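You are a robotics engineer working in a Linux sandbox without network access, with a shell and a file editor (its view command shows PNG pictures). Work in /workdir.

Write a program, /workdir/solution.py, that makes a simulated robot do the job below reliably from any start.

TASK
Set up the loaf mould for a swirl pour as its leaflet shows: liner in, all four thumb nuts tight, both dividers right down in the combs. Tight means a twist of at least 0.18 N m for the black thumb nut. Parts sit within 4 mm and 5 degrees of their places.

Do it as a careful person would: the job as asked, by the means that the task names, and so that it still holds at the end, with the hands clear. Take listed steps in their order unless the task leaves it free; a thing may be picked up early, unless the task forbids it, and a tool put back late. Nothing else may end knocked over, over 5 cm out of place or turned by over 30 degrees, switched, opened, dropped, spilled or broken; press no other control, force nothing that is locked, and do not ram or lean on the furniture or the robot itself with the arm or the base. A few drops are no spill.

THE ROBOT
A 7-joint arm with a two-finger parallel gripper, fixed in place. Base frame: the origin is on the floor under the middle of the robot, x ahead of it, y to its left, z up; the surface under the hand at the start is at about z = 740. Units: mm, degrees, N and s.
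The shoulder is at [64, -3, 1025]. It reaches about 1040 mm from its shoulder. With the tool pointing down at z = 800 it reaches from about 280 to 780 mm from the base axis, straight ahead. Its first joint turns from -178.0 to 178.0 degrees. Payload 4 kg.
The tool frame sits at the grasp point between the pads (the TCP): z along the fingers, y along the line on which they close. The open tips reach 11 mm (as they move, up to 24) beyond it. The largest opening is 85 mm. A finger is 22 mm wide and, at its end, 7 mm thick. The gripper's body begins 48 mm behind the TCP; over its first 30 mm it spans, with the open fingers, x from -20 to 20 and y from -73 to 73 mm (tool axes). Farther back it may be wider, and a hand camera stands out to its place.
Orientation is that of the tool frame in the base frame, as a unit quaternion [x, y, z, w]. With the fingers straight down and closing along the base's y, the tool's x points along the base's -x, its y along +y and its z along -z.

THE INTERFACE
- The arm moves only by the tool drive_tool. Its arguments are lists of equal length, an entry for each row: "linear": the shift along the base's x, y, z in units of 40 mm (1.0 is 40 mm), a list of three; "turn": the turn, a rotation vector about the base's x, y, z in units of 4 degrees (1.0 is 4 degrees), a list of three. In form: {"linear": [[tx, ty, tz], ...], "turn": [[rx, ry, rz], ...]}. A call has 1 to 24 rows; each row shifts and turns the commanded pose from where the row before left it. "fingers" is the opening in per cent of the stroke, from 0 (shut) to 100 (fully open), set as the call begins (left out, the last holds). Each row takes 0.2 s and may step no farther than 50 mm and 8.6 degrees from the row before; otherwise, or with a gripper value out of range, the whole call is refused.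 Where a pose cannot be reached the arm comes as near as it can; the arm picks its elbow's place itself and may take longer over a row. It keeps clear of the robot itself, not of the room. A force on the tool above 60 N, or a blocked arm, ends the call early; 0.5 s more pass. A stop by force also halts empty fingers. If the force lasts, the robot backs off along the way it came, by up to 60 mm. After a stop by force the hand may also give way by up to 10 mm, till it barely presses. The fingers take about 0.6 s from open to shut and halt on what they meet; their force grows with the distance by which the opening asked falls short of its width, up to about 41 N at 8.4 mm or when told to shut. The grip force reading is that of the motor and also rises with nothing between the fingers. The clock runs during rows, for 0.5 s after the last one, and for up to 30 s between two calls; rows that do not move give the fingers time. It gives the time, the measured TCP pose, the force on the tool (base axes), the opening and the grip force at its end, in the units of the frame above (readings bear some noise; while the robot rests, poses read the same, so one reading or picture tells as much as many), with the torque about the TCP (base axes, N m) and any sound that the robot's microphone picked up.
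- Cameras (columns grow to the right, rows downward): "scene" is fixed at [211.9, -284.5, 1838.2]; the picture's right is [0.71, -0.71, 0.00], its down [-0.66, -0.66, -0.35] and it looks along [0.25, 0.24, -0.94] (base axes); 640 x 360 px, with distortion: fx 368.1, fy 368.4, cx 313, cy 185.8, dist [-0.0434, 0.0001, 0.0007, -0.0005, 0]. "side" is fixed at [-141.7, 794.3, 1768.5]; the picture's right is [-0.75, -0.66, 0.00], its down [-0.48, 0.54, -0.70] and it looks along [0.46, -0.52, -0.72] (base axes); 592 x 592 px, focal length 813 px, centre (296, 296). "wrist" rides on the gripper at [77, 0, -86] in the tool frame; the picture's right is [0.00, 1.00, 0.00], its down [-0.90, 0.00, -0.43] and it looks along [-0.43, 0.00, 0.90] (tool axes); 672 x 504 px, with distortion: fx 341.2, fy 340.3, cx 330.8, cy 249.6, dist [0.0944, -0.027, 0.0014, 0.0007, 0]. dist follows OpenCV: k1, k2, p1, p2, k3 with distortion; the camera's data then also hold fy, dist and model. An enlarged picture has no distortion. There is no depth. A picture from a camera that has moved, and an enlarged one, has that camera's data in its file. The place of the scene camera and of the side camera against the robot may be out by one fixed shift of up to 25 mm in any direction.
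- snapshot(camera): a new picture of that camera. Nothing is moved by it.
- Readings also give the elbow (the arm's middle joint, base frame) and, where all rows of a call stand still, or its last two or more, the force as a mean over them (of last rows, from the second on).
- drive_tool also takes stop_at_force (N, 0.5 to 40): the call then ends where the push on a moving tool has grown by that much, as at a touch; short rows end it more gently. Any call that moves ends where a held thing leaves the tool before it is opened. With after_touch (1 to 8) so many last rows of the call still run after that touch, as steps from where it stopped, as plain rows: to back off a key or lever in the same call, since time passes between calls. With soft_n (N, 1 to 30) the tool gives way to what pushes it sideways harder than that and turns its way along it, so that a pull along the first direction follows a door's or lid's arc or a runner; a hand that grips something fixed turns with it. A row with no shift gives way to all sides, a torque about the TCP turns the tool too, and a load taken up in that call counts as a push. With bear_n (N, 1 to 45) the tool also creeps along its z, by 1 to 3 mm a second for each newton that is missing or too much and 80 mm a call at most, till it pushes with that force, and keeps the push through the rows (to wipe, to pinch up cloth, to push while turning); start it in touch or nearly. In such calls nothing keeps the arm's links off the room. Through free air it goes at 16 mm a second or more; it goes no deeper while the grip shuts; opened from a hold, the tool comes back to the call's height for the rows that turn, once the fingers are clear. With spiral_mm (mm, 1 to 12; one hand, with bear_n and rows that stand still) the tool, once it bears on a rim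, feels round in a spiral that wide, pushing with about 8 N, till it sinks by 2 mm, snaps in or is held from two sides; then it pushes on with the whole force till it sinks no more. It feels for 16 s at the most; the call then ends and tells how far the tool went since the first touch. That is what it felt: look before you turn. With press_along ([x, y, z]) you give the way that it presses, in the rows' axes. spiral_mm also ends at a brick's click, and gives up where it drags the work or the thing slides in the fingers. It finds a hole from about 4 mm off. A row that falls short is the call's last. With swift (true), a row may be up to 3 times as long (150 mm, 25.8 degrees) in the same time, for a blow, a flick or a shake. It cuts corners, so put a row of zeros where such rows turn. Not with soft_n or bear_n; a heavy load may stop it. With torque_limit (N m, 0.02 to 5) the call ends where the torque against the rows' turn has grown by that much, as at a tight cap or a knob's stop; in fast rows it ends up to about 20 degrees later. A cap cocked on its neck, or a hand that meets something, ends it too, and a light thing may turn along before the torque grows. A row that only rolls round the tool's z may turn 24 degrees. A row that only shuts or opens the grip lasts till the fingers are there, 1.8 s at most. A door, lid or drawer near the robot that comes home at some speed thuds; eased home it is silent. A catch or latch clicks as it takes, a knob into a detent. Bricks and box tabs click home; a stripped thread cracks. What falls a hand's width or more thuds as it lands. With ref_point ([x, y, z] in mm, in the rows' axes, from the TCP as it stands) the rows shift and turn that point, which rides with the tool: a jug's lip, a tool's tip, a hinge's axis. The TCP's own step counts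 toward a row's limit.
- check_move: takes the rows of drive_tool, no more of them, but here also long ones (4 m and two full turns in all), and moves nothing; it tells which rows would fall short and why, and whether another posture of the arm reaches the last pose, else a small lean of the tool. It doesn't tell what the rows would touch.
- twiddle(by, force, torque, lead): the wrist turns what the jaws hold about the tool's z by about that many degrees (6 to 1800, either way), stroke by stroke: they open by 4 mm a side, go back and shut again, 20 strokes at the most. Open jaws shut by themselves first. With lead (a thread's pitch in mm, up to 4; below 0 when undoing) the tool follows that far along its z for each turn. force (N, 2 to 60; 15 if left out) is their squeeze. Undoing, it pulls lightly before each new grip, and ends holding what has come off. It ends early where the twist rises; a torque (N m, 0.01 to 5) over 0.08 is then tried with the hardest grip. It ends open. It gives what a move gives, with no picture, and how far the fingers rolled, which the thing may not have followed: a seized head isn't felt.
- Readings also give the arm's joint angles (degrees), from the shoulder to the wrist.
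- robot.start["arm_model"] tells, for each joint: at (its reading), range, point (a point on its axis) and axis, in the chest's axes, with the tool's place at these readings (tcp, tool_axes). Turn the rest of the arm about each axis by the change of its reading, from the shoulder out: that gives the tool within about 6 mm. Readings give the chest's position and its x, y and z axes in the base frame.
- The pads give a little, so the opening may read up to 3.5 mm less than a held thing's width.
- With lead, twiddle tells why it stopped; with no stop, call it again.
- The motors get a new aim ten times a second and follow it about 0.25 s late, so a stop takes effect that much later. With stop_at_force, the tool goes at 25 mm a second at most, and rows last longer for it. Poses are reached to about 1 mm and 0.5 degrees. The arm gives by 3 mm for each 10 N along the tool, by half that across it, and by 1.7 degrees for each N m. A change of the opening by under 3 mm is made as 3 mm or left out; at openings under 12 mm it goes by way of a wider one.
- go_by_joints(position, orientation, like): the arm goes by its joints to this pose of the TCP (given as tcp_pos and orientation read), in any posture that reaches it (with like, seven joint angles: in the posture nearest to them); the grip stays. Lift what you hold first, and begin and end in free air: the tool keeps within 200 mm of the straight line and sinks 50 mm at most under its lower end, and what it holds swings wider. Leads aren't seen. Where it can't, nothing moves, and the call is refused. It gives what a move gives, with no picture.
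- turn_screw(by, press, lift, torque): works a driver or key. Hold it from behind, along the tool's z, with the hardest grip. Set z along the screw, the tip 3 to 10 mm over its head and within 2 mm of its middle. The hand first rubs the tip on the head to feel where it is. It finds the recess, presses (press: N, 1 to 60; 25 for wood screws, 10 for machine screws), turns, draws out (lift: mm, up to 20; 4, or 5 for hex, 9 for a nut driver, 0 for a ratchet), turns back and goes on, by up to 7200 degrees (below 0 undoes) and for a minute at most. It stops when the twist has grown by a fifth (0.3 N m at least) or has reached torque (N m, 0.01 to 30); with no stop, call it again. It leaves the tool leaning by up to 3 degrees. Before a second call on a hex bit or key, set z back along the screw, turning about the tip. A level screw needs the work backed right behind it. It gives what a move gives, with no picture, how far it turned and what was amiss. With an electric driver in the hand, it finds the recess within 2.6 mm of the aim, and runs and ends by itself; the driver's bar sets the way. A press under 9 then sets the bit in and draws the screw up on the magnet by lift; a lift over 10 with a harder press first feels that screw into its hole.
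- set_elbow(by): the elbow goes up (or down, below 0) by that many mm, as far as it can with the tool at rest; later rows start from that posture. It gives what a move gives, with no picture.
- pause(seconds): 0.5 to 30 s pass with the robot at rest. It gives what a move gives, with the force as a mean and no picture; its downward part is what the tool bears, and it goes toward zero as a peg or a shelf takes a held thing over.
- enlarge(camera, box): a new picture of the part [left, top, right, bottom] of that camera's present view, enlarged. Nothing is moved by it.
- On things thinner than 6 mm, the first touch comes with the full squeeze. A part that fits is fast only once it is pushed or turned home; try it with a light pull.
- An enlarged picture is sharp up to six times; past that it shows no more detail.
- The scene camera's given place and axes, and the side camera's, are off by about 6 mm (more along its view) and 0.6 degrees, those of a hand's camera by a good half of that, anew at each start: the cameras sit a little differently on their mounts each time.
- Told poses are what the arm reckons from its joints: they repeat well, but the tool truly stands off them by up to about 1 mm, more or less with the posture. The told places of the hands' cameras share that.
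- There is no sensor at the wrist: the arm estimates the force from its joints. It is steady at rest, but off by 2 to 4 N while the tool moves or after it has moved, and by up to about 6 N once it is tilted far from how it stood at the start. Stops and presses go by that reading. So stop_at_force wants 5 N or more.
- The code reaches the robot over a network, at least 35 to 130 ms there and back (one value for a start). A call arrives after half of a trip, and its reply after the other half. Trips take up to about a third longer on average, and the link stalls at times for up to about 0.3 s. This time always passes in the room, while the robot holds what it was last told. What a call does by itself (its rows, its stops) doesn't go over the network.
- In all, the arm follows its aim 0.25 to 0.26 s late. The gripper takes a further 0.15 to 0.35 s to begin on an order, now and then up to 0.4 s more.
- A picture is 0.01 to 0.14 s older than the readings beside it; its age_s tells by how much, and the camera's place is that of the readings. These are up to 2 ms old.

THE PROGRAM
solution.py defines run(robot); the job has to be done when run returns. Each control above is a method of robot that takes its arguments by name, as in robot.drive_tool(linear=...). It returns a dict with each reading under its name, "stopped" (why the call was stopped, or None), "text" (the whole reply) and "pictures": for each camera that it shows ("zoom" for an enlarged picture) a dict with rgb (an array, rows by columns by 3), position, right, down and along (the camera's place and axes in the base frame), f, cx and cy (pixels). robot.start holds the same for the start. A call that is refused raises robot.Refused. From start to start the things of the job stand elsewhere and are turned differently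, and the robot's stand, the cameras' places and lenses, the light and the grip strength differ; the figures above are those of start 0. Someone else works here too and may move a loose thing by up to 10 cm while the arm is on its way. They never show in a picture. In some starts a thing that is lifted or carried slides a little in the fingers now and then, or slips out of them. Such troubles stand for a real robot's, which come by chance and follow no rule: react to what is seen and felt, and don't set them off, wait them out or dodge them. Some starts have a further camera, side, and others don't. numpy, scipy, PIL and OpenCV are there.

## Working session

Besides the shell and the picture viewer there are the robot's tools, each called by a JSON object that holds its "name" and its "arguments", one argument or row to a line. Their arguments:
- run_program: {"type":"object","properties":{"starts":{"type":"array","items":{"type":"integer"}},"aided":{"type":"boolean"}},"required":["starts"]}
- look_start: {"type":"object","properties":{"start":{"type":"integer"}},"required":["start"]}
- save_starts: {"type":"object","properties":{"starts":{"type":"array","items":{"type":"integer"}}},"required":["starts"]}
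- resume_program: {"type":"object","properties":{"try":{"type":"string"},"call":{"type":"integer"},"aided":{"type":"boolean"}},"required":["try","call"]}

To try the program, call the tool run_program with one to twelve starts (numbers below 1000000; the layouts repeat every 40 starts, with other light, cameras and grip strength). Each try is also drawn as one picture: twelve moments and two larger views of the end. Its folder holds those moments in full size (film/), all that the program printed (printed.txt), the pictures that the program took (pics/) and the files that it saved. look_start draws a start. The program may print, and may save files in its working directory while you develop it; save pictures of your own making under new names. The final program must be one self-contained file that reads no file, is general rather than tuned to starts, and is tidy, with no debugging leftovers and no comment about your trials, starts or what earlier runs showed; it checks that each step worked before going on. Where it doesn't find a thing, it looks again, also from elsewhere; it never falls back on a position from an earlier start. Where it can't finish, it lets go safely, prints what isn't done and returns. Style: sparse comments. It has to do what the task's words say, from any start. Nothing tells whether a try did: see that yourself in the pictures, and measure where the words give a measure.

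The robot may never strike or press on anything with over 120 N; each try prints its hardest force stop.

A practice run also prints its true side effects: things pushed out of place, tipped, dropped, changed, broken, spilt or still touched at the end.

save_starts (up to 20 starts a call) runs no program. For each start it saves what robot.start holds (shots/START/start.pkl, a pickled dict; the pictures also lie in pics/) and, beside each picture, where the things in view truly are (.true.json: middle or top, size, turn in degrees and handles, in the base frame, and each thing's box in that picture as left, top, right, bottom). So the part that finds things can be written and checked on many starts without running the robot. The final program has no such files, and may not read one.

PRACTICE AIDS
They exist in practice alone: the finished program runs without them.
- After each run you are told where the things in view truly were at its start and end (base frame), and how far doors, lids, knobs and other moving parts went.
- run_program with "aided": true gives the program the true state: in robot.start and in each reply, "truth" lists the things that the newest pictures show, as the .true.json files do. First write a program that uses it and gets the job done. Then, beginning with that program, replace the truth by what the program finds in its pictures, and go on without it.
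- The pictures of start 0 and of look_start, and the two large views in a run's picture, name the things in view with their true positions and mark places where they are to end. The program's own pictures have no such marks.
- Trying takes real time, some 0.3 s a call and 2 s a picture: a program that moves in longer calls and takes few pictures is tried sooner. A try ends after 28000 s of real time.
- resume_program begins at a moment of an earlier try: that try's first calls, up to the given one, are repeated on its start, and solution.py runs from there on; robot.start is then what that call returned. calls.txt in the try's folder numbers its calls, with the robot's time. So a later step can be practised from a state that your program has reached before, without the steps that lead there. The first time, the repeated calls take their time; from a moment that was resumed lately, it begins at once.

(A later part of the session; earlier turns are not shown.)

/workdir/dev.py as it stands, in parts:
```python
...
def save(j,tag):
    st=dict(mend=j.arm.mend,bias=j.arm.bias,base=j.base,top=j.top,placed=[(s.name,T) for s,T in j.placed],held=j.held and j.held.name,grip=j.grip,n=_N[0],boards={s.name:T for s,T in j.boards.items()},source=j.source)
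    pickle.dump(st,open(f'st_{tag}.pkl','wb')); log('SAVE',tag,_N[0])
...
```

```bash
cd /workdir && cat src/d_arm.py src/b_shapes.py; cat src/g_run.py; cat mk.sh
```

```text
# ---------------------------------------------------------------- moving

class Trouble(Exception):
    """A step cannot be done."""


class Slipped(Exception):
    """The held part has left the fingers."""


class Askew(Exception):
    """The held part sits so badly in the fingers that it has to be taken afresh."""


def pointing_down(p, yaw, pitch=0.0):
    return frame(p) @ rz(yaw) @ rx(180) @ ry(pitch)


def slant(hand):
    return 180 - tilt_of(hand)


class Arm:
    def __init__(self, robot):
        self.robot = robot
        model = robot.start['arm_model']
        joints = np.array(model['point'])
        self.shoulder = np.array(robot.start['chest position']) + (*joints[0, :2], joints[1, 2])
        self.upper, self.fore = norm(joints[3] - joints[1]), norm(joints[5] - joints[3])
        self.wrist = norm(model['tcp'] - joints[5])
        self.mend, self.bias, self.least_gap = np.eye(4), np.zeros(3), 0
        self.take(robot.start)
        self.lens = View(robot.snapshot(camera='wrist')['pictures']['wrist'], self.gap, self.mend)

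    def take(self, reply):
        self.reply, self.stopped, self.resting = reply, reply['stopped'], False
        self.pose = frame(reply['tcp_pos'] + self.bias)
        self.pose[:3, :3] = Rotation.from_quat(reply['orientation']).as_matrix()
        self.gap = reply['finger_gap']
        if self.least_gap and (self.gap < self.least_gap or 'left the tool' in (self.stopped or '')):
            self.least_gap = 0
            raise Slipped

    def pause(self, seconds=0.5):
        self.take(self.robot.pause(seconds=seconds))
        self.resting = True

    def look(self, point=None):
        """A picture from the hand; with a point, enlarged to about 4 px a millimetre there."""
        if not self.resting:
            self.pause()
        if point is None:
            picture = self.robot.snapshot(camera='wrist')['pictures']['wrist']
        else:
            camera, full = self.pose @ MOUNT @ self.mend, np.array(self.lens.rgb.shape[1::-1])
            half = full / 2 * min(self.lens.f[0] / 4 / apply(inv(camera), point)[2], 0.9)
            middle = np.clip(self.lens.project(point, camera), half, full - half)
            part = np.r_[middle - half, middle + half].astype(int).tolist()
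            picture = self.robot.enlarge(camera='wrist', box=part)['pictures']['zoom']
        view = View(picture, self.gap, self.mend)
        self.pose, self.bias = view.hand, view.hand[:3, 3] - self.reply['tcp_pos']
        return view

    def to_wrist(self, T):
        return T[..., :3, 3] - self.wrist * T[..., :3, 2] - self.shoulder

    def posture(self, T):
        """Joint angles with the elbow on top, for one pose or a stack of them."""
        d, a, b = self.to_wrist(T), self.upper, self.fore
        j1 = np.arctan2(d[..., 1], d[..., 0])
        j4 = np.arccos(np.clip((norm(d) ** 2 - a * a - b * b) / (2 * a * b), -1, 1))
        j2 = np.arccos(unit(d)[..., 2]) - np.arctan2(b * np.sin(j4), a + b * np.cos(j4))
        R = Rotation.from_euler('ZY', np.stack([j1, j2 + j4], -1)).inv().as_matrix() @ T[..., :3, :3]
        j5, j7 = -np.arctan2(R[..., 1, 2], R[..., 0, 2]), np.arctan2(R[..., 2, 1], R[..., 2, 0])
        return np.degrees([j1, j2, 0 * j1, j4, j5, np.radians(tilt_of(R)), j7])

    def pose_at(self, j):
        elbow = frame(self.shoulder) @ rz(j[0]) @ ry(j[1]) @ shift(0, 0, self.upper) @ ry(j[3])
        return elbow @ shift(0, 0, self.fore) @ rz(-j[4]) @ ry(j[5]) @ rz(180 - j[6]) @ shift(0, 0, self.wrist)

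    def reaches(self, T):
        j = self.posture(T)
        return (23.5 < j[3]) & (j[3] < 138) & (abs(j[4]) < 100) & (14 < j[5]) & (j[5] < 112) & (abs(j[6]) < 168)

    def drawn_in(self, T):
        """T, or the nearest pose toward the shoulder that the stretched arm still reaches."""
        d, T = self.to_wrist(T), T.copy()
        room = np.sqrt(np.maximum((self.upper + self.fore - 18) ** 2 - d[..., 2] ** 2, 0))
        T[..., :2, 3] -= unit(d[..., :2]) * np.maximum(norm(d[..., :2]) - room, 0)[..., None]
        return T

    def eased(self, T):
        """T drawn in, with as much less slant as the wrist needs there."""
        axis = unit(np.cross(T[:3, 2], (0, 0, -1)))
        poses = [self.drawn_in(at(frame(turn=axis * a) @ T, T[:3, 3])) for a in np.arange(0, slant(T) + 1, 5)]
        return next(filter(self.reaches, poses), poses[0])

    def heading(self, T):
        j = self.posture(self.drawn_in(T))
        return j[0] + j[4] * np.cos(np.radians(j[5])) + j[6]

    def rows(self, poses, **options):
        """Drives through the poses; each call first makes up what the one before has fallen short."""
        for first in range(0, len(poses), 20):
            some = [self.pose] + poses[first:first + 20]
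            lead, *rest = [np.r_[(b - a)[:3, 3] / 40, turn_of(b @ inv(a)) / 4] for a, b in zip(some, some[1:])]
            count = int(max(norm(lead[:3]) / 1.2, norm(lead[3:]) / 2.1)) + 1
            steps = np.array([lead / count] * count + rest)[:24]
            self.take(self.robot.drive_tool(linear=steps[:, :3].tolist(), turn=steps[:, 3:].tolist(), **options))
            if self.stopped:
                return

    def line(self, a, b, step):
        spin = self.heading(b) - self.heading(a)
        rest = turn_of(rz(-spin) @ b @ inv(a))
        count = int(max(norm((b - a)[:3, 3]) / step, (abs(spin) + norm(rest)) / 8)) + 1
        return [at(rz(spin * u) @ frame(turn=rest * u) @ a, (a + (b - a) * u)[:3, 3])
                for u in np.arange(1, count + 1) / count]

    def go(self, *waypoints, step=40.0, **options):
        poses = [self.pose]
        for T in waypoints:
            poses += self.line(poses[-1], T, step)
        self.rows(poses[1:], **options)

    def swing(self, T):
        """A free move by the joints, which also brings the elbow back on top."""
        for P in (T, self.eased(shift(0, 0, 80) @ T)):
            try:
                return self.take(self.robot.go_by_joints(
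                    position=P[:3, 3].tolist(), orientation=Rotation.from_matrix(P[:3, :3]).as_quat().tolist(),
                    like=self.posture(P).tolist()))
            except self.robot.Refused as e:
                log('REFUSED', e)
                continue
        self.go(T)

    def rise(self, by):
        self.go(self.drawn_in(shift(0, 0, by) @ self.pose), step=15)

    def bear(self, force, rows, **options):
        self.rows([self.pose] * rows, bear_n=force, press_along=[0, 0, -1], **options)

    def open_to(self, gap):
        self.least_gap = 0
        self.rows([self.pose], fingers=float(np.clip(gap / 0.85, 0, 100)))

    def shut_on(self, width):
        """Shuts the fingers; True if a thing of this width is between them."""
        self.open_to(0)
        if abs(self.gap - width) < min(2.5, 0.6 * width):
            self.least_gap = max(width - 5, 0.35 * width)
        return self.least_gap > 0

# ---------------------------------------------------------------- the parts
# A part's frame lies in the middle of its top face, x along its length, z up.

def rectangle(x0, x1, y0, y1):
    return [(x0, y0), (x1, y0), (x1, y1), (x0, y1)]


def ring(radius, count=12, x=0.0):
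    angles = np.arange(count) * 2 * np.pi / count
    return [(x + radius * np.cos(a), radius * np.sin(a)) for a in angles]


def marks_along(a, b):
    count = max(1, int(1.8 * np.sqrt(norm(b - a))))
    return [a + (b - a) * (k + 1) / (count + 1) for k in range(count)]


def sides(outline, z):
    points = np.c_[np.array(outline, float), np.full(len(outline), z)]
    return [(a, b, np.cross(unit(b - a), (0, 0, 1))) for a, b in zip(points, np.roll(points, -1, 0))]


class Shape:
    """Its top outlines run with the part on their left; it outshines its surroundings in one of its colour mixes."""

    def __init__(self, name, mixes, outlines, boxes, size, bevel=0.0, prisms=None):
        self.name, self.mixes, self.size = name, np.float32(mixes), size
        self.boxes, self.bevel = np.array(boxes), bevel
        edges = [side for outline in outlines for side in sides(outline, 0)]
        marks = [(k, p - bevel * (out + (0, 0, 1)), unit(b - a), out)
                 for k, (a, b, out) in enumerate(edges) for p in marks_along(a, b)]
        self.edge, self.points, self.along, self.out = (np.array(m) for m in zip(*marks))
        self.wire = Wire(self, prisms or [(outlines[0], 0, -size[2])])
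        self.middle = frame((self.boxes.min((0, 1)) + self.boxes.max((0, 1))) / 2)
        self.flips = [self.middle @ turn @ inv(self.middle) for turn in (SAME, ry(180), rx(180), rz(180))]

    def facing(self, eye):
        return True


class Wire:
    """All edges of a shape's prisms (outline, top, bottom), for a part in any pose and against any background."""

    def __init__(self, shape, prisms):
        self.mixes, self.boxes, self.bevel = np.float32(ANY), shape.boxes, shape.bevel
        self.lines, up = [], np.array([0, 0, 1])
        for outline, top, bottom in prisms:
            rim, down = sides(outline, top), up * (bottom - top)
            for (a, b, out), (_, _, onward) in zip(rim, rim[1:] + rim[:1]):
                lines = [(a, b, out, up), (a + down, b + down, out, -up), (b, b + down, out, onward)]
                self.lines += lines if bottom < top else lines[:1]
        marks = [(k, p - self.bevel * (m + n), unit(b - a), unit(m + n), (m, n))
                 for k, (a, b, m, n) in enumerate(self.lines) for p in marks_along(a, b)]
        self.edge, self.points, self.along, self.out, self.faces = (np.array(m) for m in zip(*marks))
        self.spacing = (np.array([norm(b - a) for a, b, _, _ in self.lines]) / np.bincount(self.edge))[self.edge]

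    def facing(self, eye):
        return (self.faces * unit(eye - self.points)[:, None]).sum(2).max(1) > 0.03


class Nut:
    """A twelve-sided knob on a round boss: its rims, and the lines down its flanks that make the silhouette."""

    name, size, bevel = 'thumb nut', (28, 28, 15), 0.0

    def __init__(self):
        self.mixes = np.float32(ANY)
        self.boxes = np.array([box((-x, x), (-y, y), z) for radius, z in ((13.6, (0, -10)), (7, (-10, -15)))
                               for x, y in ring(radius, 32)[1:8]])
        marks = []
        for edge, (radius, count, z, face) in enumerate(((14, 12, 0, 1), (14, 12, -10, -1), (7, 16, -15, -1),
                                                         (3.4, 12, 0, 1), (3.4, 12, -15, -1))):
            for a, b, out in sides(ring(radius, count), z):
                faces = (out if radius > 5 else (0, 0, face), (0, 0, face))
                marks += [(edge, a + (b - a) * u, unit(b - a), out, faces)
                          for u in ((.25, .75) if radius > 10 else (.5,))]
        for edge, radius, count, levels in ((5, 14, 12, (-1.5, -5, -8.5)), (6, 7, 16, (-11.5, -13.5))):
            for out in np.c_[ring(1, count), np.zeros(count)]:
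                faces = [apply(rz(s * 180 / count), out) for s in (-1, 1)]
                marks += [(edge, radius * out + (0, 0, z), (0, 0, 1), out, faces) for z in levels]
        self.edge, self.points, self.along, self.out, self.faces = (np.array(m) for m in zip(*marks))

    def facing(self, eye):
        sight = unit(eye - self.points)
        lit = (self.faces * sight[:, None]).sum(2)
        return np.where(self.edge < 5, lit.max(1) > 0.08, (lit.prod(1) < 0) & (abs(sight[:, 2]) < 0.9))


ANY = [(0.7, 0.7, 0.7), (-0.7, -0.7, -0.7), (1.5, 0, -1.5), (-1.5, 0, 1.5)]
PINE = [(2, 0, -1), (0, 0.8, 0.8)]
TABLE_Z = 740.0
WALL_Y, DADO_X, WALL_TOP, DIVIDER_TOP = 39.5, 123.65, 69.0, 104.0
ROD_X, ROD_Y, ROD_TOP = 135.0, 58.0, 97.0
RODS = [(sx * ROD_X, sy * ROD_Y) for sx in (-1, 1) for sy in (-1, 1)]

BASE = Shape('base', [(2, 0, -1)],
             [rectangle(-165, 165, -75, 75), rectangle(-145.8, 145.8, 33, 46)[::-1],
              rectangle(-145.8, 145.8, -46, -33)[::-1]],
             [box((-165, 165), (-75, 75), (-20, -8)), box((-165, 165), (-33, 33), (-20, 0))]
             + [box((s * x, s * 165), (s * y, s * 75), (-20, 0))
                for s in (-1, 1) for x, y in ((-165, 46), (145.8, -75))]
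             + [box((x - 4, x + 4), (y - 4, y + 4), (0, ROD_TOP)) for x, y in RODS],
             (330, 150, 20))
LONG = Shape('long wall', PINE,
             [[(-145, -6), (145, -6), (145, 6), (130.3, 6), (130.3, 2), (117, 2), (117, 6),
               (-117, 6), (-117, 2), (-130.3, 2), (-130.3, 6), (-145, 6)]],
             [box((-145, 145), (-6, 2), (-77, 0)), box((-117, 117), (2, 6), (-77, 0)),
              box((130.3, 145), (2, 6), (-77, 0)), box((-145, -130.3), (2, 6), (-77, 0))],
             (290, 12, 77), 0.2)
SHORT = Shape('short wall', PINE, [rectangle(-37, 37, -6, 6)],
              [box((-37, 37), (-6, 6), (-69, 0))], (74, 12, 69), 0.3)
RIM, MOUTH = rectangle(-122.5, 122.5, -38.5, 38.5), rectangle(-113.3, 113.3, -29.3, 29.3)[::-1]
LINER = Shape('liner', [(0.5, -0.5, 1.3), (0.8, -1.6, 0.8), (0, 2, 0)], [RIM, MOUTH],
              [box((-116.5, 116.5), (-32.5, 32.5), (-73, -70))]
              + [part for s in (-1, 1) for wide, z in ((0, -73), (6, -3)) for part in (
                  box((-116.5 - wide, 116.5 + wide), (s * 29.3, s * (32.5 + wide)), (z, 0)),
                  box((s * 113.3, s * (116.5 + wide)), (-32.5 - wide, 32.5 + wide), (z, 0)))],
              (245, 77, 73), prisms=[(RIM, 0, -3), (MOUTH, 0, 0), (rectangle(-116.5, 116.5, -32.5, 32.5), -3, -73)])
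COMB = Shape('comb', [(2, -1, -1)],
             [[(72, 11), (-72, 11), (-72, -11), (-26, -11), (-26, -40), (-11.9, -40), (-11.9, -22.5),
               (-8.1, -22.5), (-8.1, -40), (8.1, -40), (8.1, -22.5), (11.9, -22.5), (11.9, -40),
               (26, -40), (26, -11), (72, -11)], ring(4, x=-ROD_Y)[::-1], ring(4, x=ROD_Y)[::-1]],
             [box((-72, 72), (-11, 11), (-14, 0)), box((-26, 26), (-40, -11), (-8, 0))],
             (144, 51, 14), prisms=[(rectangle(-72, 72, -11, 11), 0, -14), (rectangle(-26, 26, -40, -11), 0, -8)])
DIVIDER = Shape('divider', [(0.3, 0.5, 0.7)], [rectangle(-111.5, 111.5, -1.5, 1.5)],
                [box((-111.5, 111.5), (-1.5, 1.5), (-100, 0))], (223, 3, 100))
NUT = Nut()
BOARD = Shape('fittings board', [(2, 0, -2)], [rectangle(-160, 160, -125, 125)],
              [box((-160, 160), (-125, 125), (-11, 0))], (320, 250, 11), 0.5)
SLOTS = (110, -95, 6.7), (80, -45, 2.2), (80, 0, 2.2), (100, 47.5, 6.7), (100, 97.5, 6.7)
RACK = Shape('parts board', BOARD.mixes, [rectangle(-160, 160, -125, 125)],
             [*BOARD.boxes] + [box((-x, x), (y + s * half, y + s * (half + 6)), (0, 16))
                               for s in (-1, 1) for x, y, half in SLOTS],
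             BOARD.size, 0.5)
SLAB = np.array([box((-2000, 2000), (-2000, 2000), (-1000, 0))])
ANY_NUT = np.array([box((-14, 14), (-14, 14), (-20, 10))])
HOUSINGS = np.array([box((-56, 99), (-18, 18), (-130, -82)), box((-14, 14), (-70, 70), (-95, -55)),
                     box((30, 77), (-47, 47), (-167, -140)), box((-55, 55), (-55, 55), (-360, -215))])


def tip_reach(gap):
    return 24.2 - 0.94 * (57.15 - np.sqrt(57.15 ** 2 - (gap / 2 - 5) ** 2))


def hand_boxes(gap):
    h, tip = gap / 2, tip_reach(gap)
    boxes = [box((-20, 20), (-45, 45), (-102, -48)), box((-39, 39), (-39, 39), (-215, -101))]
    for s in (-1, 1):
        boxes += [box((-11, 11), (s * h, s * (h + 7.5)), (tip - 40, tip)),
                  box((-8, 8), (s * h, s * (h + 14)), (tip - 18, tip - 7)),
                  box((-11, 11), (s * h, s * (h + 14)), (tip - 45, tip - 18)),
                  box((-14, 14), (s * h, s * (h + 30)), (tip - 65, tip - 38)),
                  box((-20, 20), (s * (h + 4), s * (h + 22)), (-52, tip - 46)),
                  box((-20, 20), (s * min(h + 4, 14), s * (h + 22)), (-75, -52))]
    return np.array(boxes)



# ---------------------------------------------------------------- the leaflet's steps

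def run(robot):
    robot = Spy(robot)
    job = Job(robot)
    nuts = Nuts(job)
    steps = [('finding the base', job.survey),
             ('first long wall', lambda: job.long_wall(-1)), ('second long wall', lambda: job.long_wall(1)),
             ('first short wall', lambda: job.short_wall(-1)), ('second short wall', lambda: job.short_wall(1)),
             ('liner', job.liner),
             ('first comb', lambda: job.comb(-1)), ('second comb', lambda: job.comb(1)),
             ('first two thumb nuts', lambda: nuts.clamp(-1)), ('last two thumb nuts', lambda: nuts.clamp(1)),
             ('first divider', lambda: job.divider(-1)), ('second divider', lambda: job.divider(1))]
    resume(job, steps)
    try:
        while steps:
            steps[0][1]()
            steps.pop(0)
            amiss = job.true_up() if job.placed else []
        print(f'Not seen in place at the end: {", ".join(amiss)}.' if amiss else 'The mould is set up.')
    except (Trouble, robot.Refused) as trouble:
        log('TROUBLE', trouble)
        print(f'Stopped: {trouble}. Not done: {", ".join(name for name, _ in steps)}.')
    job.withdraw()
#!/bin/bash
cd /workdir; cat src/[a-z]*_*.py dev.py "$@" > solution.py; python3 -m py_compile solution.py
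```

```bash
cd /workdir && cat runs/043_start205/printed.txt; sed -n 345,440p runs/043_start205/calls.txt | cut -c1-200; ls runs/043_start205 runs/043_start205/film; ls runs/043_start205/pics | tail -130 | grep png | tr '\n' ' '
```

```text
Stopped: the comb lies where the hand cannot take it. Not done: second comb, first two thumb nuts, last two thumb nuts, first divider, second divider.
345 519.5 s snapshot
346 522.9 s go_by_joints
347 524.0 s pause
348 524.0 s snapshot
349 525.9 s go_by_joints
350 527.0 s pause
351 527.0 s snapshot
352 531.7 s go_by_joints
353 532.9 s drive_tool
354 534.0 s pause
355 534.0 s snapshot
356 535.2 s drive_tool
357 538.7 s drive_tool
358 540.4 s drive_tool
359 542.4 s drive_tool
360 546.2 s drive_tool
361 547.3 s pause
362 547.3 s snapshot
363 550.3 s drive_tool
364 551.4 s pause
365 551.4 s snapshot
366 553.0 s drive_tool
367 555.0 s drive_tool
368 557.6 s pause
369 559.9 s drive_tool
370 562.6 s drive_tool
371 563.4 s drive_tool
372 564.5 s pause
373 564.5 s snapshot
374 566.6 s drive_tool
375 567.4 s drive_tool
376 568.5 s pause
377 568.5 s snapshot
378 570.3 s drive_tool
379 572.0 s go_by_joints
380 572.8 s drive_tool
381 573.9 s pause
382 573.9 s snapshot
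383 575.9 s drive_tool
384 576.7 s drive_tool
385 577.8 s pause
386 577.8 s snapshot
387 580.5 s drive_tool
388 581.3 s drive_tool
389 582.4 s pause
390 582.5 s snapshot
391 584.4 s drive_tool
392 585.2 s drive_tool
393 586.3 s pause
394 586.4 s snapshot
395 609.1 s drive_tool
396 609.9 s drive_tool
397 610.6 s drive_tool
398 611.5 s drive_tool
399 612.6 s pause
400 612.7 s snapshot
401 613.9 s drive_tool
402 614.9 s pause
403 615.0 s snapshot
404 615.8 s drive_tool
405 616.8 s pause
406 616.9 s snapshot
407 618.4 s drive_tool
408 621.3 s drive_tool
409 623.0 s drive_tool
410 625.0 s drive_tool
411 625.9 s drive_tool
412 626.7 s drive_tool
413 627.8 s pause
414 627.8 s snapshot
415 631.0 s drive_tool
416 632.0 s pause
417 632.1 s snapshot
418 633.9 s drive_tool
419 635.2 s drive_tool
420 642.6 s drive_tool
421 659.8 s drive_tool
422 661.4 s drive_tool
423 662.6 s drive_tool
424 663.9 s drive_tool
425 665.0 s pause
426 665.1 s snapshot
427 667.4 s drive_tool
428 668.5 s pause
429 668.5 s snapshot
430 670.4 s drive_tool
431 673.2 s drive_tool
432 674.0 s drive_tool
433 675.1 s pause
434 675.2 s snapshot
435 677.5 s drive_tool
436 678.3 s drive_tool
437 679.4 s pause
438 679.5 s snapshot
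439 682.0 s drive_tool
440 683.6 s go_by_joints
runs/043_start205:
calls.txt
film
film.png
pics
printed.txt
solution.py

runs/043_start205/film:
00_0s.png
01_27s.png
02_77s.png
03_103s.png
04_148s.png
05_192s.png
06_268s.png
07_333s.png
08_471s.png
09_581s.png
10_772s.png
11_840s.png
272_wrist.png 283_wrist.png 286_wrist.png 291_wrist.png 294_wrist.png 297_wrist.png 300_wrist.png 305_wrist.png 319_wrist.png 323_wrist.png 327_wrist.png 331_wrist.png 335_wrist.png 340_wrist.png 348_wrist.png 351_wrist.png 355_wrist.png 365_wrist.png 369_wrist.png 376_wrist.png 379_wrist.png 383_wrist.png 386_wrist.png 390_wrist.png 393_wrist.png 397_wrist.png 404_wrist.png 408_wrist.png 416_wrist.png 420_wrist.png 425_wrist.png 429_wrist.png 434_wrist.png 438_wrist.png 445_wrist.png 448_wrist.png 451_wrist.png 459_wrist.png 462_wrist.png 472_wrist.png 475_wrist.png 480_wrist.png 484_wrist.png 489_wrist.png 494_wrist.png 499_wrist.png 503_wrist.png 508_wrist.png 512_wrist.png 516_wrist.png 521_wrist.png 525_wrist.png 529_wrist.png 534_wrist.png 538_wrist.png 543_wrist.png 548_wrist.png 552_wrist.png 556_wrist.png 561_wrist.png 565_wrist.png 569_wrist.png 573_wrist.png 579_wrist.png 583_wrist.png 
```

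```bash
cd /workdir && cat mont.py; python3 - <<'E'
from PIL import Image, ImageDraw
import glob
names=[355,365,369,376,379,404,408,416,420,425,429,434,438,445,448,451]
ims=[]
for n in names:
    im=Image.open(f'runs/043_start205/pics/{n}_wrist.png').convert('RGB').resize((448,336))
    ImageDraw.Draw(im).text((5,5),str(n),fill='yellow')
    ims.append(im)
W=Image.new('RGB',(448*4,336*4))
for i,im in enumerate(ims): W.paste(im,(448*(i%4),336*(i//4)))
W.save('v/m205.png')
E
```

```text
import sys, cv2, numpy as np
def mont(files, cols, out, scale=1.0, labels=None):
    ims=[cv2.imread(f) if isinstance(f,str) else f for f in files]
    h=max(i.shape[0] for i in ims); w=max(i.shape[1] for i in ims)
    rows=(len(ims)+cols-1)//cols
    M=np.zeros((rows*h,cols*w,3),np.uint8)
    for k,i in enumerate(ims):
        i=i.copy()
        if labels: cv2.putText(i,str(labels[k]),(5,20),0,0.6,(0,255,0),2)
        M[k//cols*h:k//cols*h+i.shape[0],k%cols*w:k%cols*w+i.shape[1]]=i
    if scale!=1: M=cv2.resize(M,None,fx=scale,fy=scale,interpolation=cv2.INTER_AREA if scale<1 else cv2.INTER_CUBIC)
    cv2.imwrite(out,M)
if __name__=='__main__':
    mont(sys.argv[4:],int(sys.argv[2]),sys.argv[1],float(sys.argv[3]),[f.split('/')[-1][:-4] for f in sys.argv[4:]])
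```

View /workdir/v/m205.png

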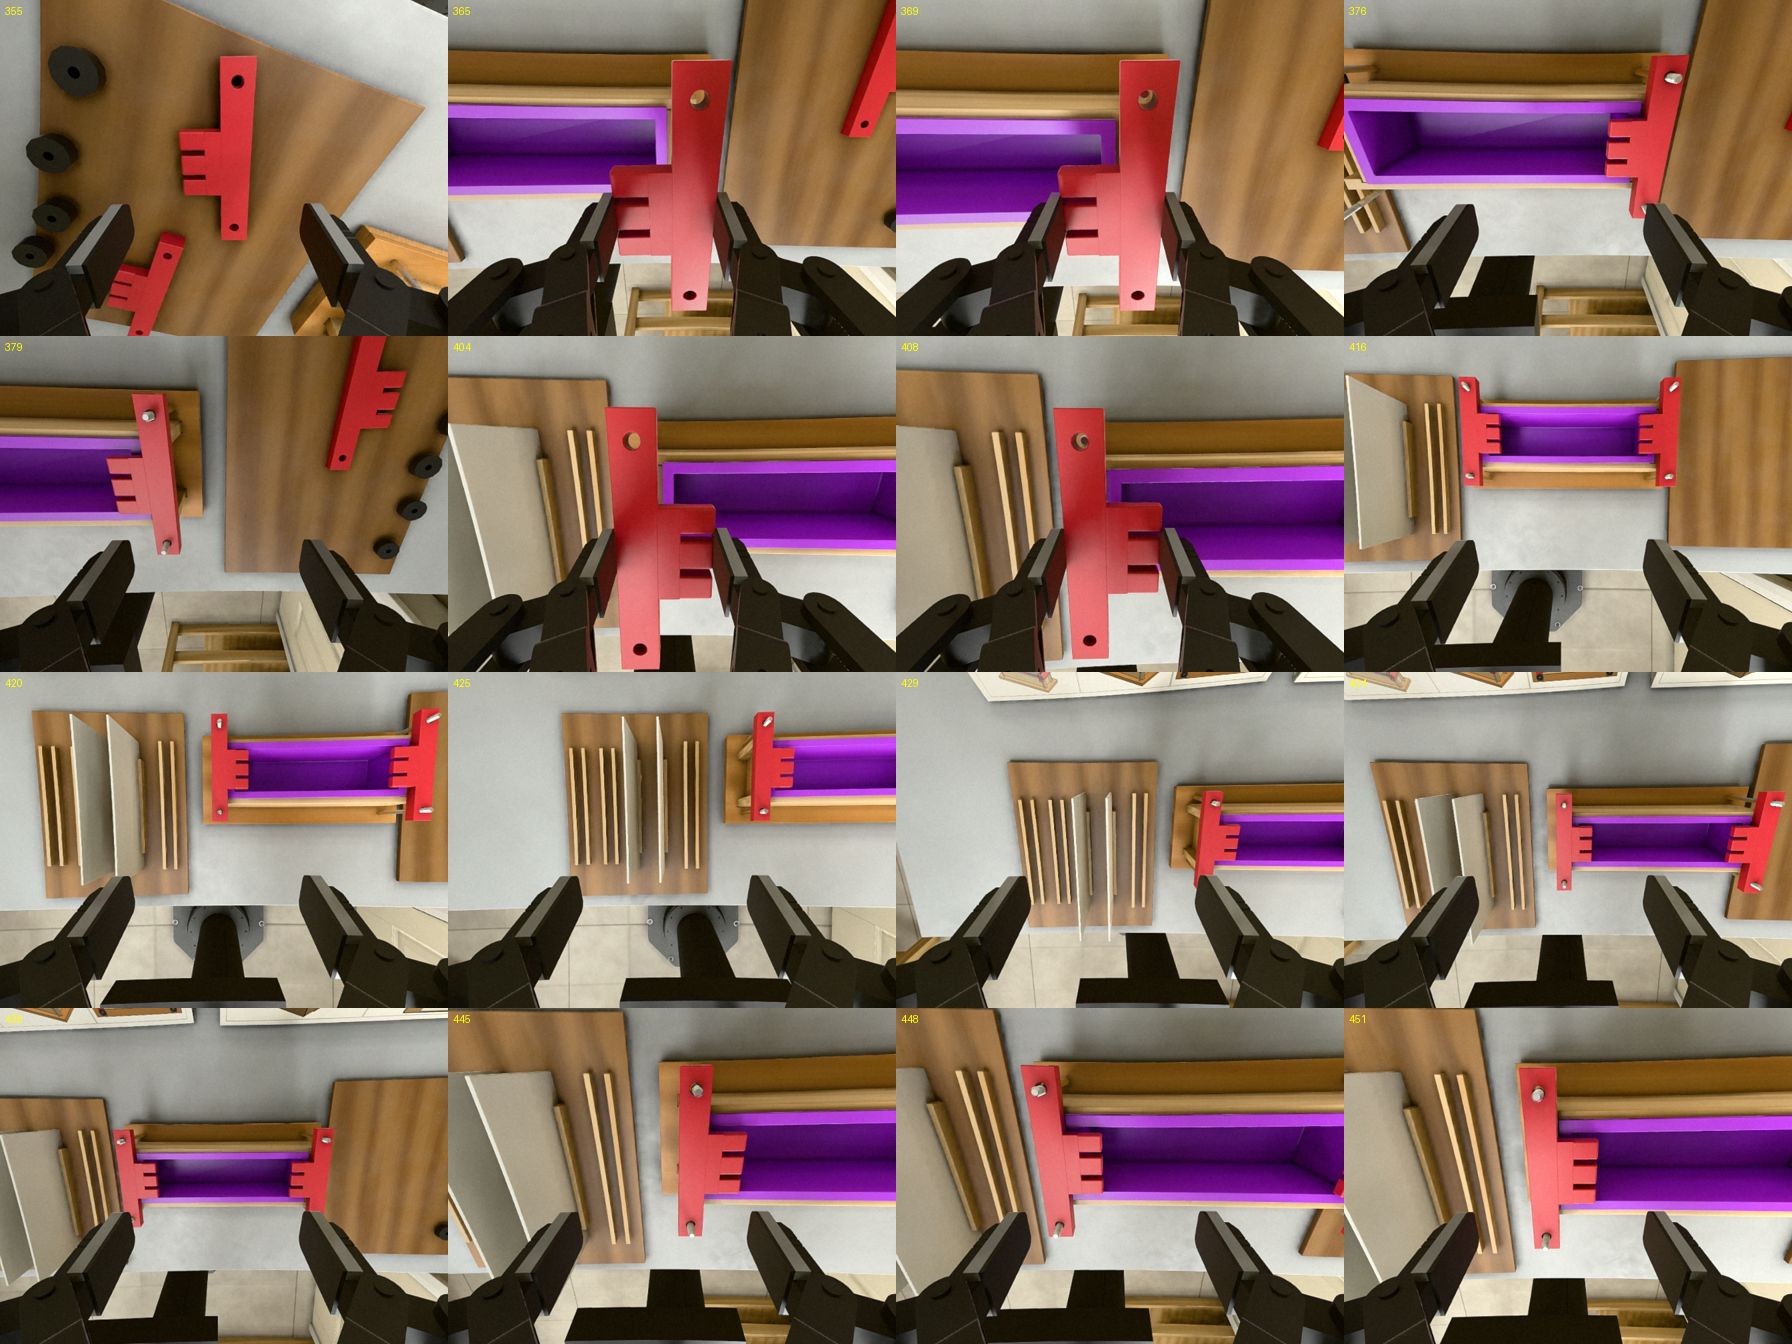

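```bash
cd /workdir && python3 - <<'E'
from PIL import Image, ImageDraw
import glob
names=[451,459,462,472,475,480]
ims=[]
for n in names:
    im=Image.open(f'runs/043_start205/pics/{n}_wrist.png').convert('RGB')
    ImageDraw.Draw(im).text((5,5),str(n),fill='yellow')
    ims.append(im)
W=Image.new('RGB',(672*3,504*2))
for i,im in enumerate(ims): W.paste(im,(672*(i%3),504*(i//3)))
W.save('v/m205.png')
E
cat dev.py; cat runs/043_start205/pics/459_wrist.json; cat runs/043_start205/pics/462_wrist.json;  cat runs/043_start205/pics/451_wrist.json
```

```text
import pickle, time, os, sys
np.set_printoptions(precision=2,suppress=True,linewidth=200)
_L=open('log.txt','w'); _T0=time.time(); _N=[0]; _V=[]
def log(*a):
    print(f'{time.time()-_T0:5.0f} #{_N[0]}',*a,file=_L); _L.flush()
def pz(T): return f'[{T[0,3]:.2f} {T[1,3]:.2f} {T[2,3]:.2f} y{yaw_of(T):.2f} t{tilt_of(T):.2f}]'
def p6(T): return f'{T[:3,3]}{turn_of(T)}'
class Spy:
    def __init__(s,r): s._r=r; s.start=r.start; s.Refused=r.Refused; s.truth=r.start.get('truth'); s.quiet=False
    def __getattr__(s,n):
        f=getattr(s._r,n)
        def g(**kw):
            r=f(**kw); _N[0]+=1
            if 'truth' in r: s.truth=r['truth']
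            if 'tcp_pos' in r and n not in('snapshot','enlarge'):
                k={a:b for a,b in kw.items() if a not in('linear','turn','position','orientation','like')}
                d=np.sum(kw['linear'],0)*40 if 'linear' in kw else ''
                extra=[l for l in r['text'].split('\n') if not l.startswith(('t:','tcp_pos','orientation','wrist_force','moment','finger_gap','grip_force','joint','elbow','chest'))]
                extra=[l for l in extra if not l.startswith('mean force')]
                if n!='pause' or extra: log('   .',n[:5],len(kw.get('linear',[])),d,k,'t',r['t'],'p',*r['tcp_pos'],'F',*r['wrist_force'],'M',*r['moment'],'g',r['finger_gap'],r['grip_force'],'j',*np.round(r['joint angles']).astype(int),*[e[:60] for e in extra])
            return r
        return g
_look=Arm.look
def look(s,box=None):
    v=_look(s,box); v.n=_N[0]
    pickle.dump({k:x for k,x in v.__dict__.items() if k!='rgb'},open(f'view{v.n:04d}.pkl','wb'))
    return v
Arm.look=look
SH={s.name:s for s in (BASE,LONG,SHORT,LINER,COMB,DIVIDER,NUT)}
def save(j,tag):
    st=dict(mend=j.arm.mend,bias=j.arm.bias,base=j.base,top=j.top,placed=[(s.name,T) for s,T in j.placed],held=j.held and j.held.name,grip=j.grip,n=_N[0],boards={s.name:T for s,T in j.boards.items()},source=j.source)
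    pickle.dump(st,open(f'st_{tag}.pkl','wb')); log('SAVE',tag,_N[0])
def restore(j,f):
    st=pickle.load(open(f,'rb')); j.arm.mend,j.arm.bias,j.base,j.grip=st['mend'],st['bias'],st['base'],st['grip']
    j.top=st.get('top',760.); j.boards={s:st['boards'][s.name] for s in (BOARD,RACK)}; j.source=st.get('source'); j.placed=[(SH[n],T) for n,T in st['placed']]; j.held=SH.get(st['held']); _N[0]=st['n']; j.arm.take(j.arm.reply)
def draw(fit,name,scale=2):
    ims={}
    for view,pts,pix,nor in fit.marks:
        im=ims.setdefault(id(view),cv2.resize(view.rgb[...,::-1],None,fx=scale,fy=scale,interpolation=cv2.INTER_CUBIC))
        q=view.project(apply(fit.T,pts)); r=((q-pix)*nor).sum(1)
        for a,e in zip(q,r): cv2.circle(im,tuple(np.rint(((a+.5)*scale-.5)*16).astype(int).tolist()),24,(0,255,0) if abs(e)<.8 else (0,0,255),-1,cv2.LINE_AA,4)
    for k,im in enumerate(ims.values()): cv2.imwrite(f'{name}_{k}.jpg',im)
def pf(f): return f'{pz(f.T)} sh{f.share:.2f}/{f.seen}'
DBG=[]

NAMES={'long wall':'long mould','short wall':'short mould','liner':'liner','comb':'comb','divider':'divider','thumb nut':'nut'}
def held_truth(j,T,shape=None):
    shape=shape or j.held; tr=j.arm.robot.truth
    if not tr: return ''
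    th=tr['things'] if isinstance(tr,dict) else tr
    c=apply(T,(0,-14.5 if shape.name=='comb' else 0,-shape.size[2]/2))
    th=[x for x in th if NAMES[shape.name] in x['name']]
    if not th: return 'TRUTH none'
    x=min(th,key=lambda x:norm(np.array(x['centre'])-c))
    return f"TRUTH {np.round(T[:3,:3].T@(np.array(x['centre'])-c),1)} tilt {x['tilt']}/{tilt_of(T):.1f} yaw {x['yaw']}"
def resume(j,steps):
    if os.path.exists('/workdir/resume.pkl'):
        restore(j,'/workdir/resume.pkl'); n=len(j.placed)
        del steps[:{9:9,11:10,12:11}.get(n,n+1)]
def base_truth(j,T):
    tr=j.arm.robot.truth
    if not tr: return ''
    th=[x for x in (tr['things'] if isinstance(tr,dict) else tr) if 'base' in x['name']]
    return f"TRUTH {np.round(T[:3,:3].T@(np.array(th[0]['centre'])-T[:3,3]),1)[:2]}" if th else ''
{"position": [648.6, -9.2, 1011.3], "right": [0.0049, -1.0, -0.0004], "down": [-0.9022, -0.0046, 0.4313], "along": [-0.4313, -0.0017, -0.9022], "f": 341.2, "cx": 330.8, "cy": 249.6, "fy": 340.3, "dist": [0.0944, -0.027, 0.0014, 0.0007, 0], "model": "radial", "age_s": 0.026}{"position": [648.5, -10.7, 974.7], "right": [-0.0036, -1.0, 0.0078], "down": [-0.9086, 0.0065, 0.4176], "along": [-0.4176, -0.0055, -0.9087], "f": 341.2, "cx": 330.8, "cy": 249.6, "fy": 340.3, "dist": [0.0944, -0.027, 0.0014, 0.0007, 0], "model": "radial", "age_s": 0.018}{"position": [649.5, -22.3, 999.2], "right": [-0.0047, -1.0, -0.0087], "down": [-0.9035, 0.0004, 0.4287], "along": [-0.4286, 0.0098, -0.9035], "f": 341.2, "cx": 330.8, "cy": 249.6, "fy": 340.3, "dist": [0.0944, -0.027, 0.0014, 0.0007, 0], "model": "radial", "age_s": 0.047}
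```

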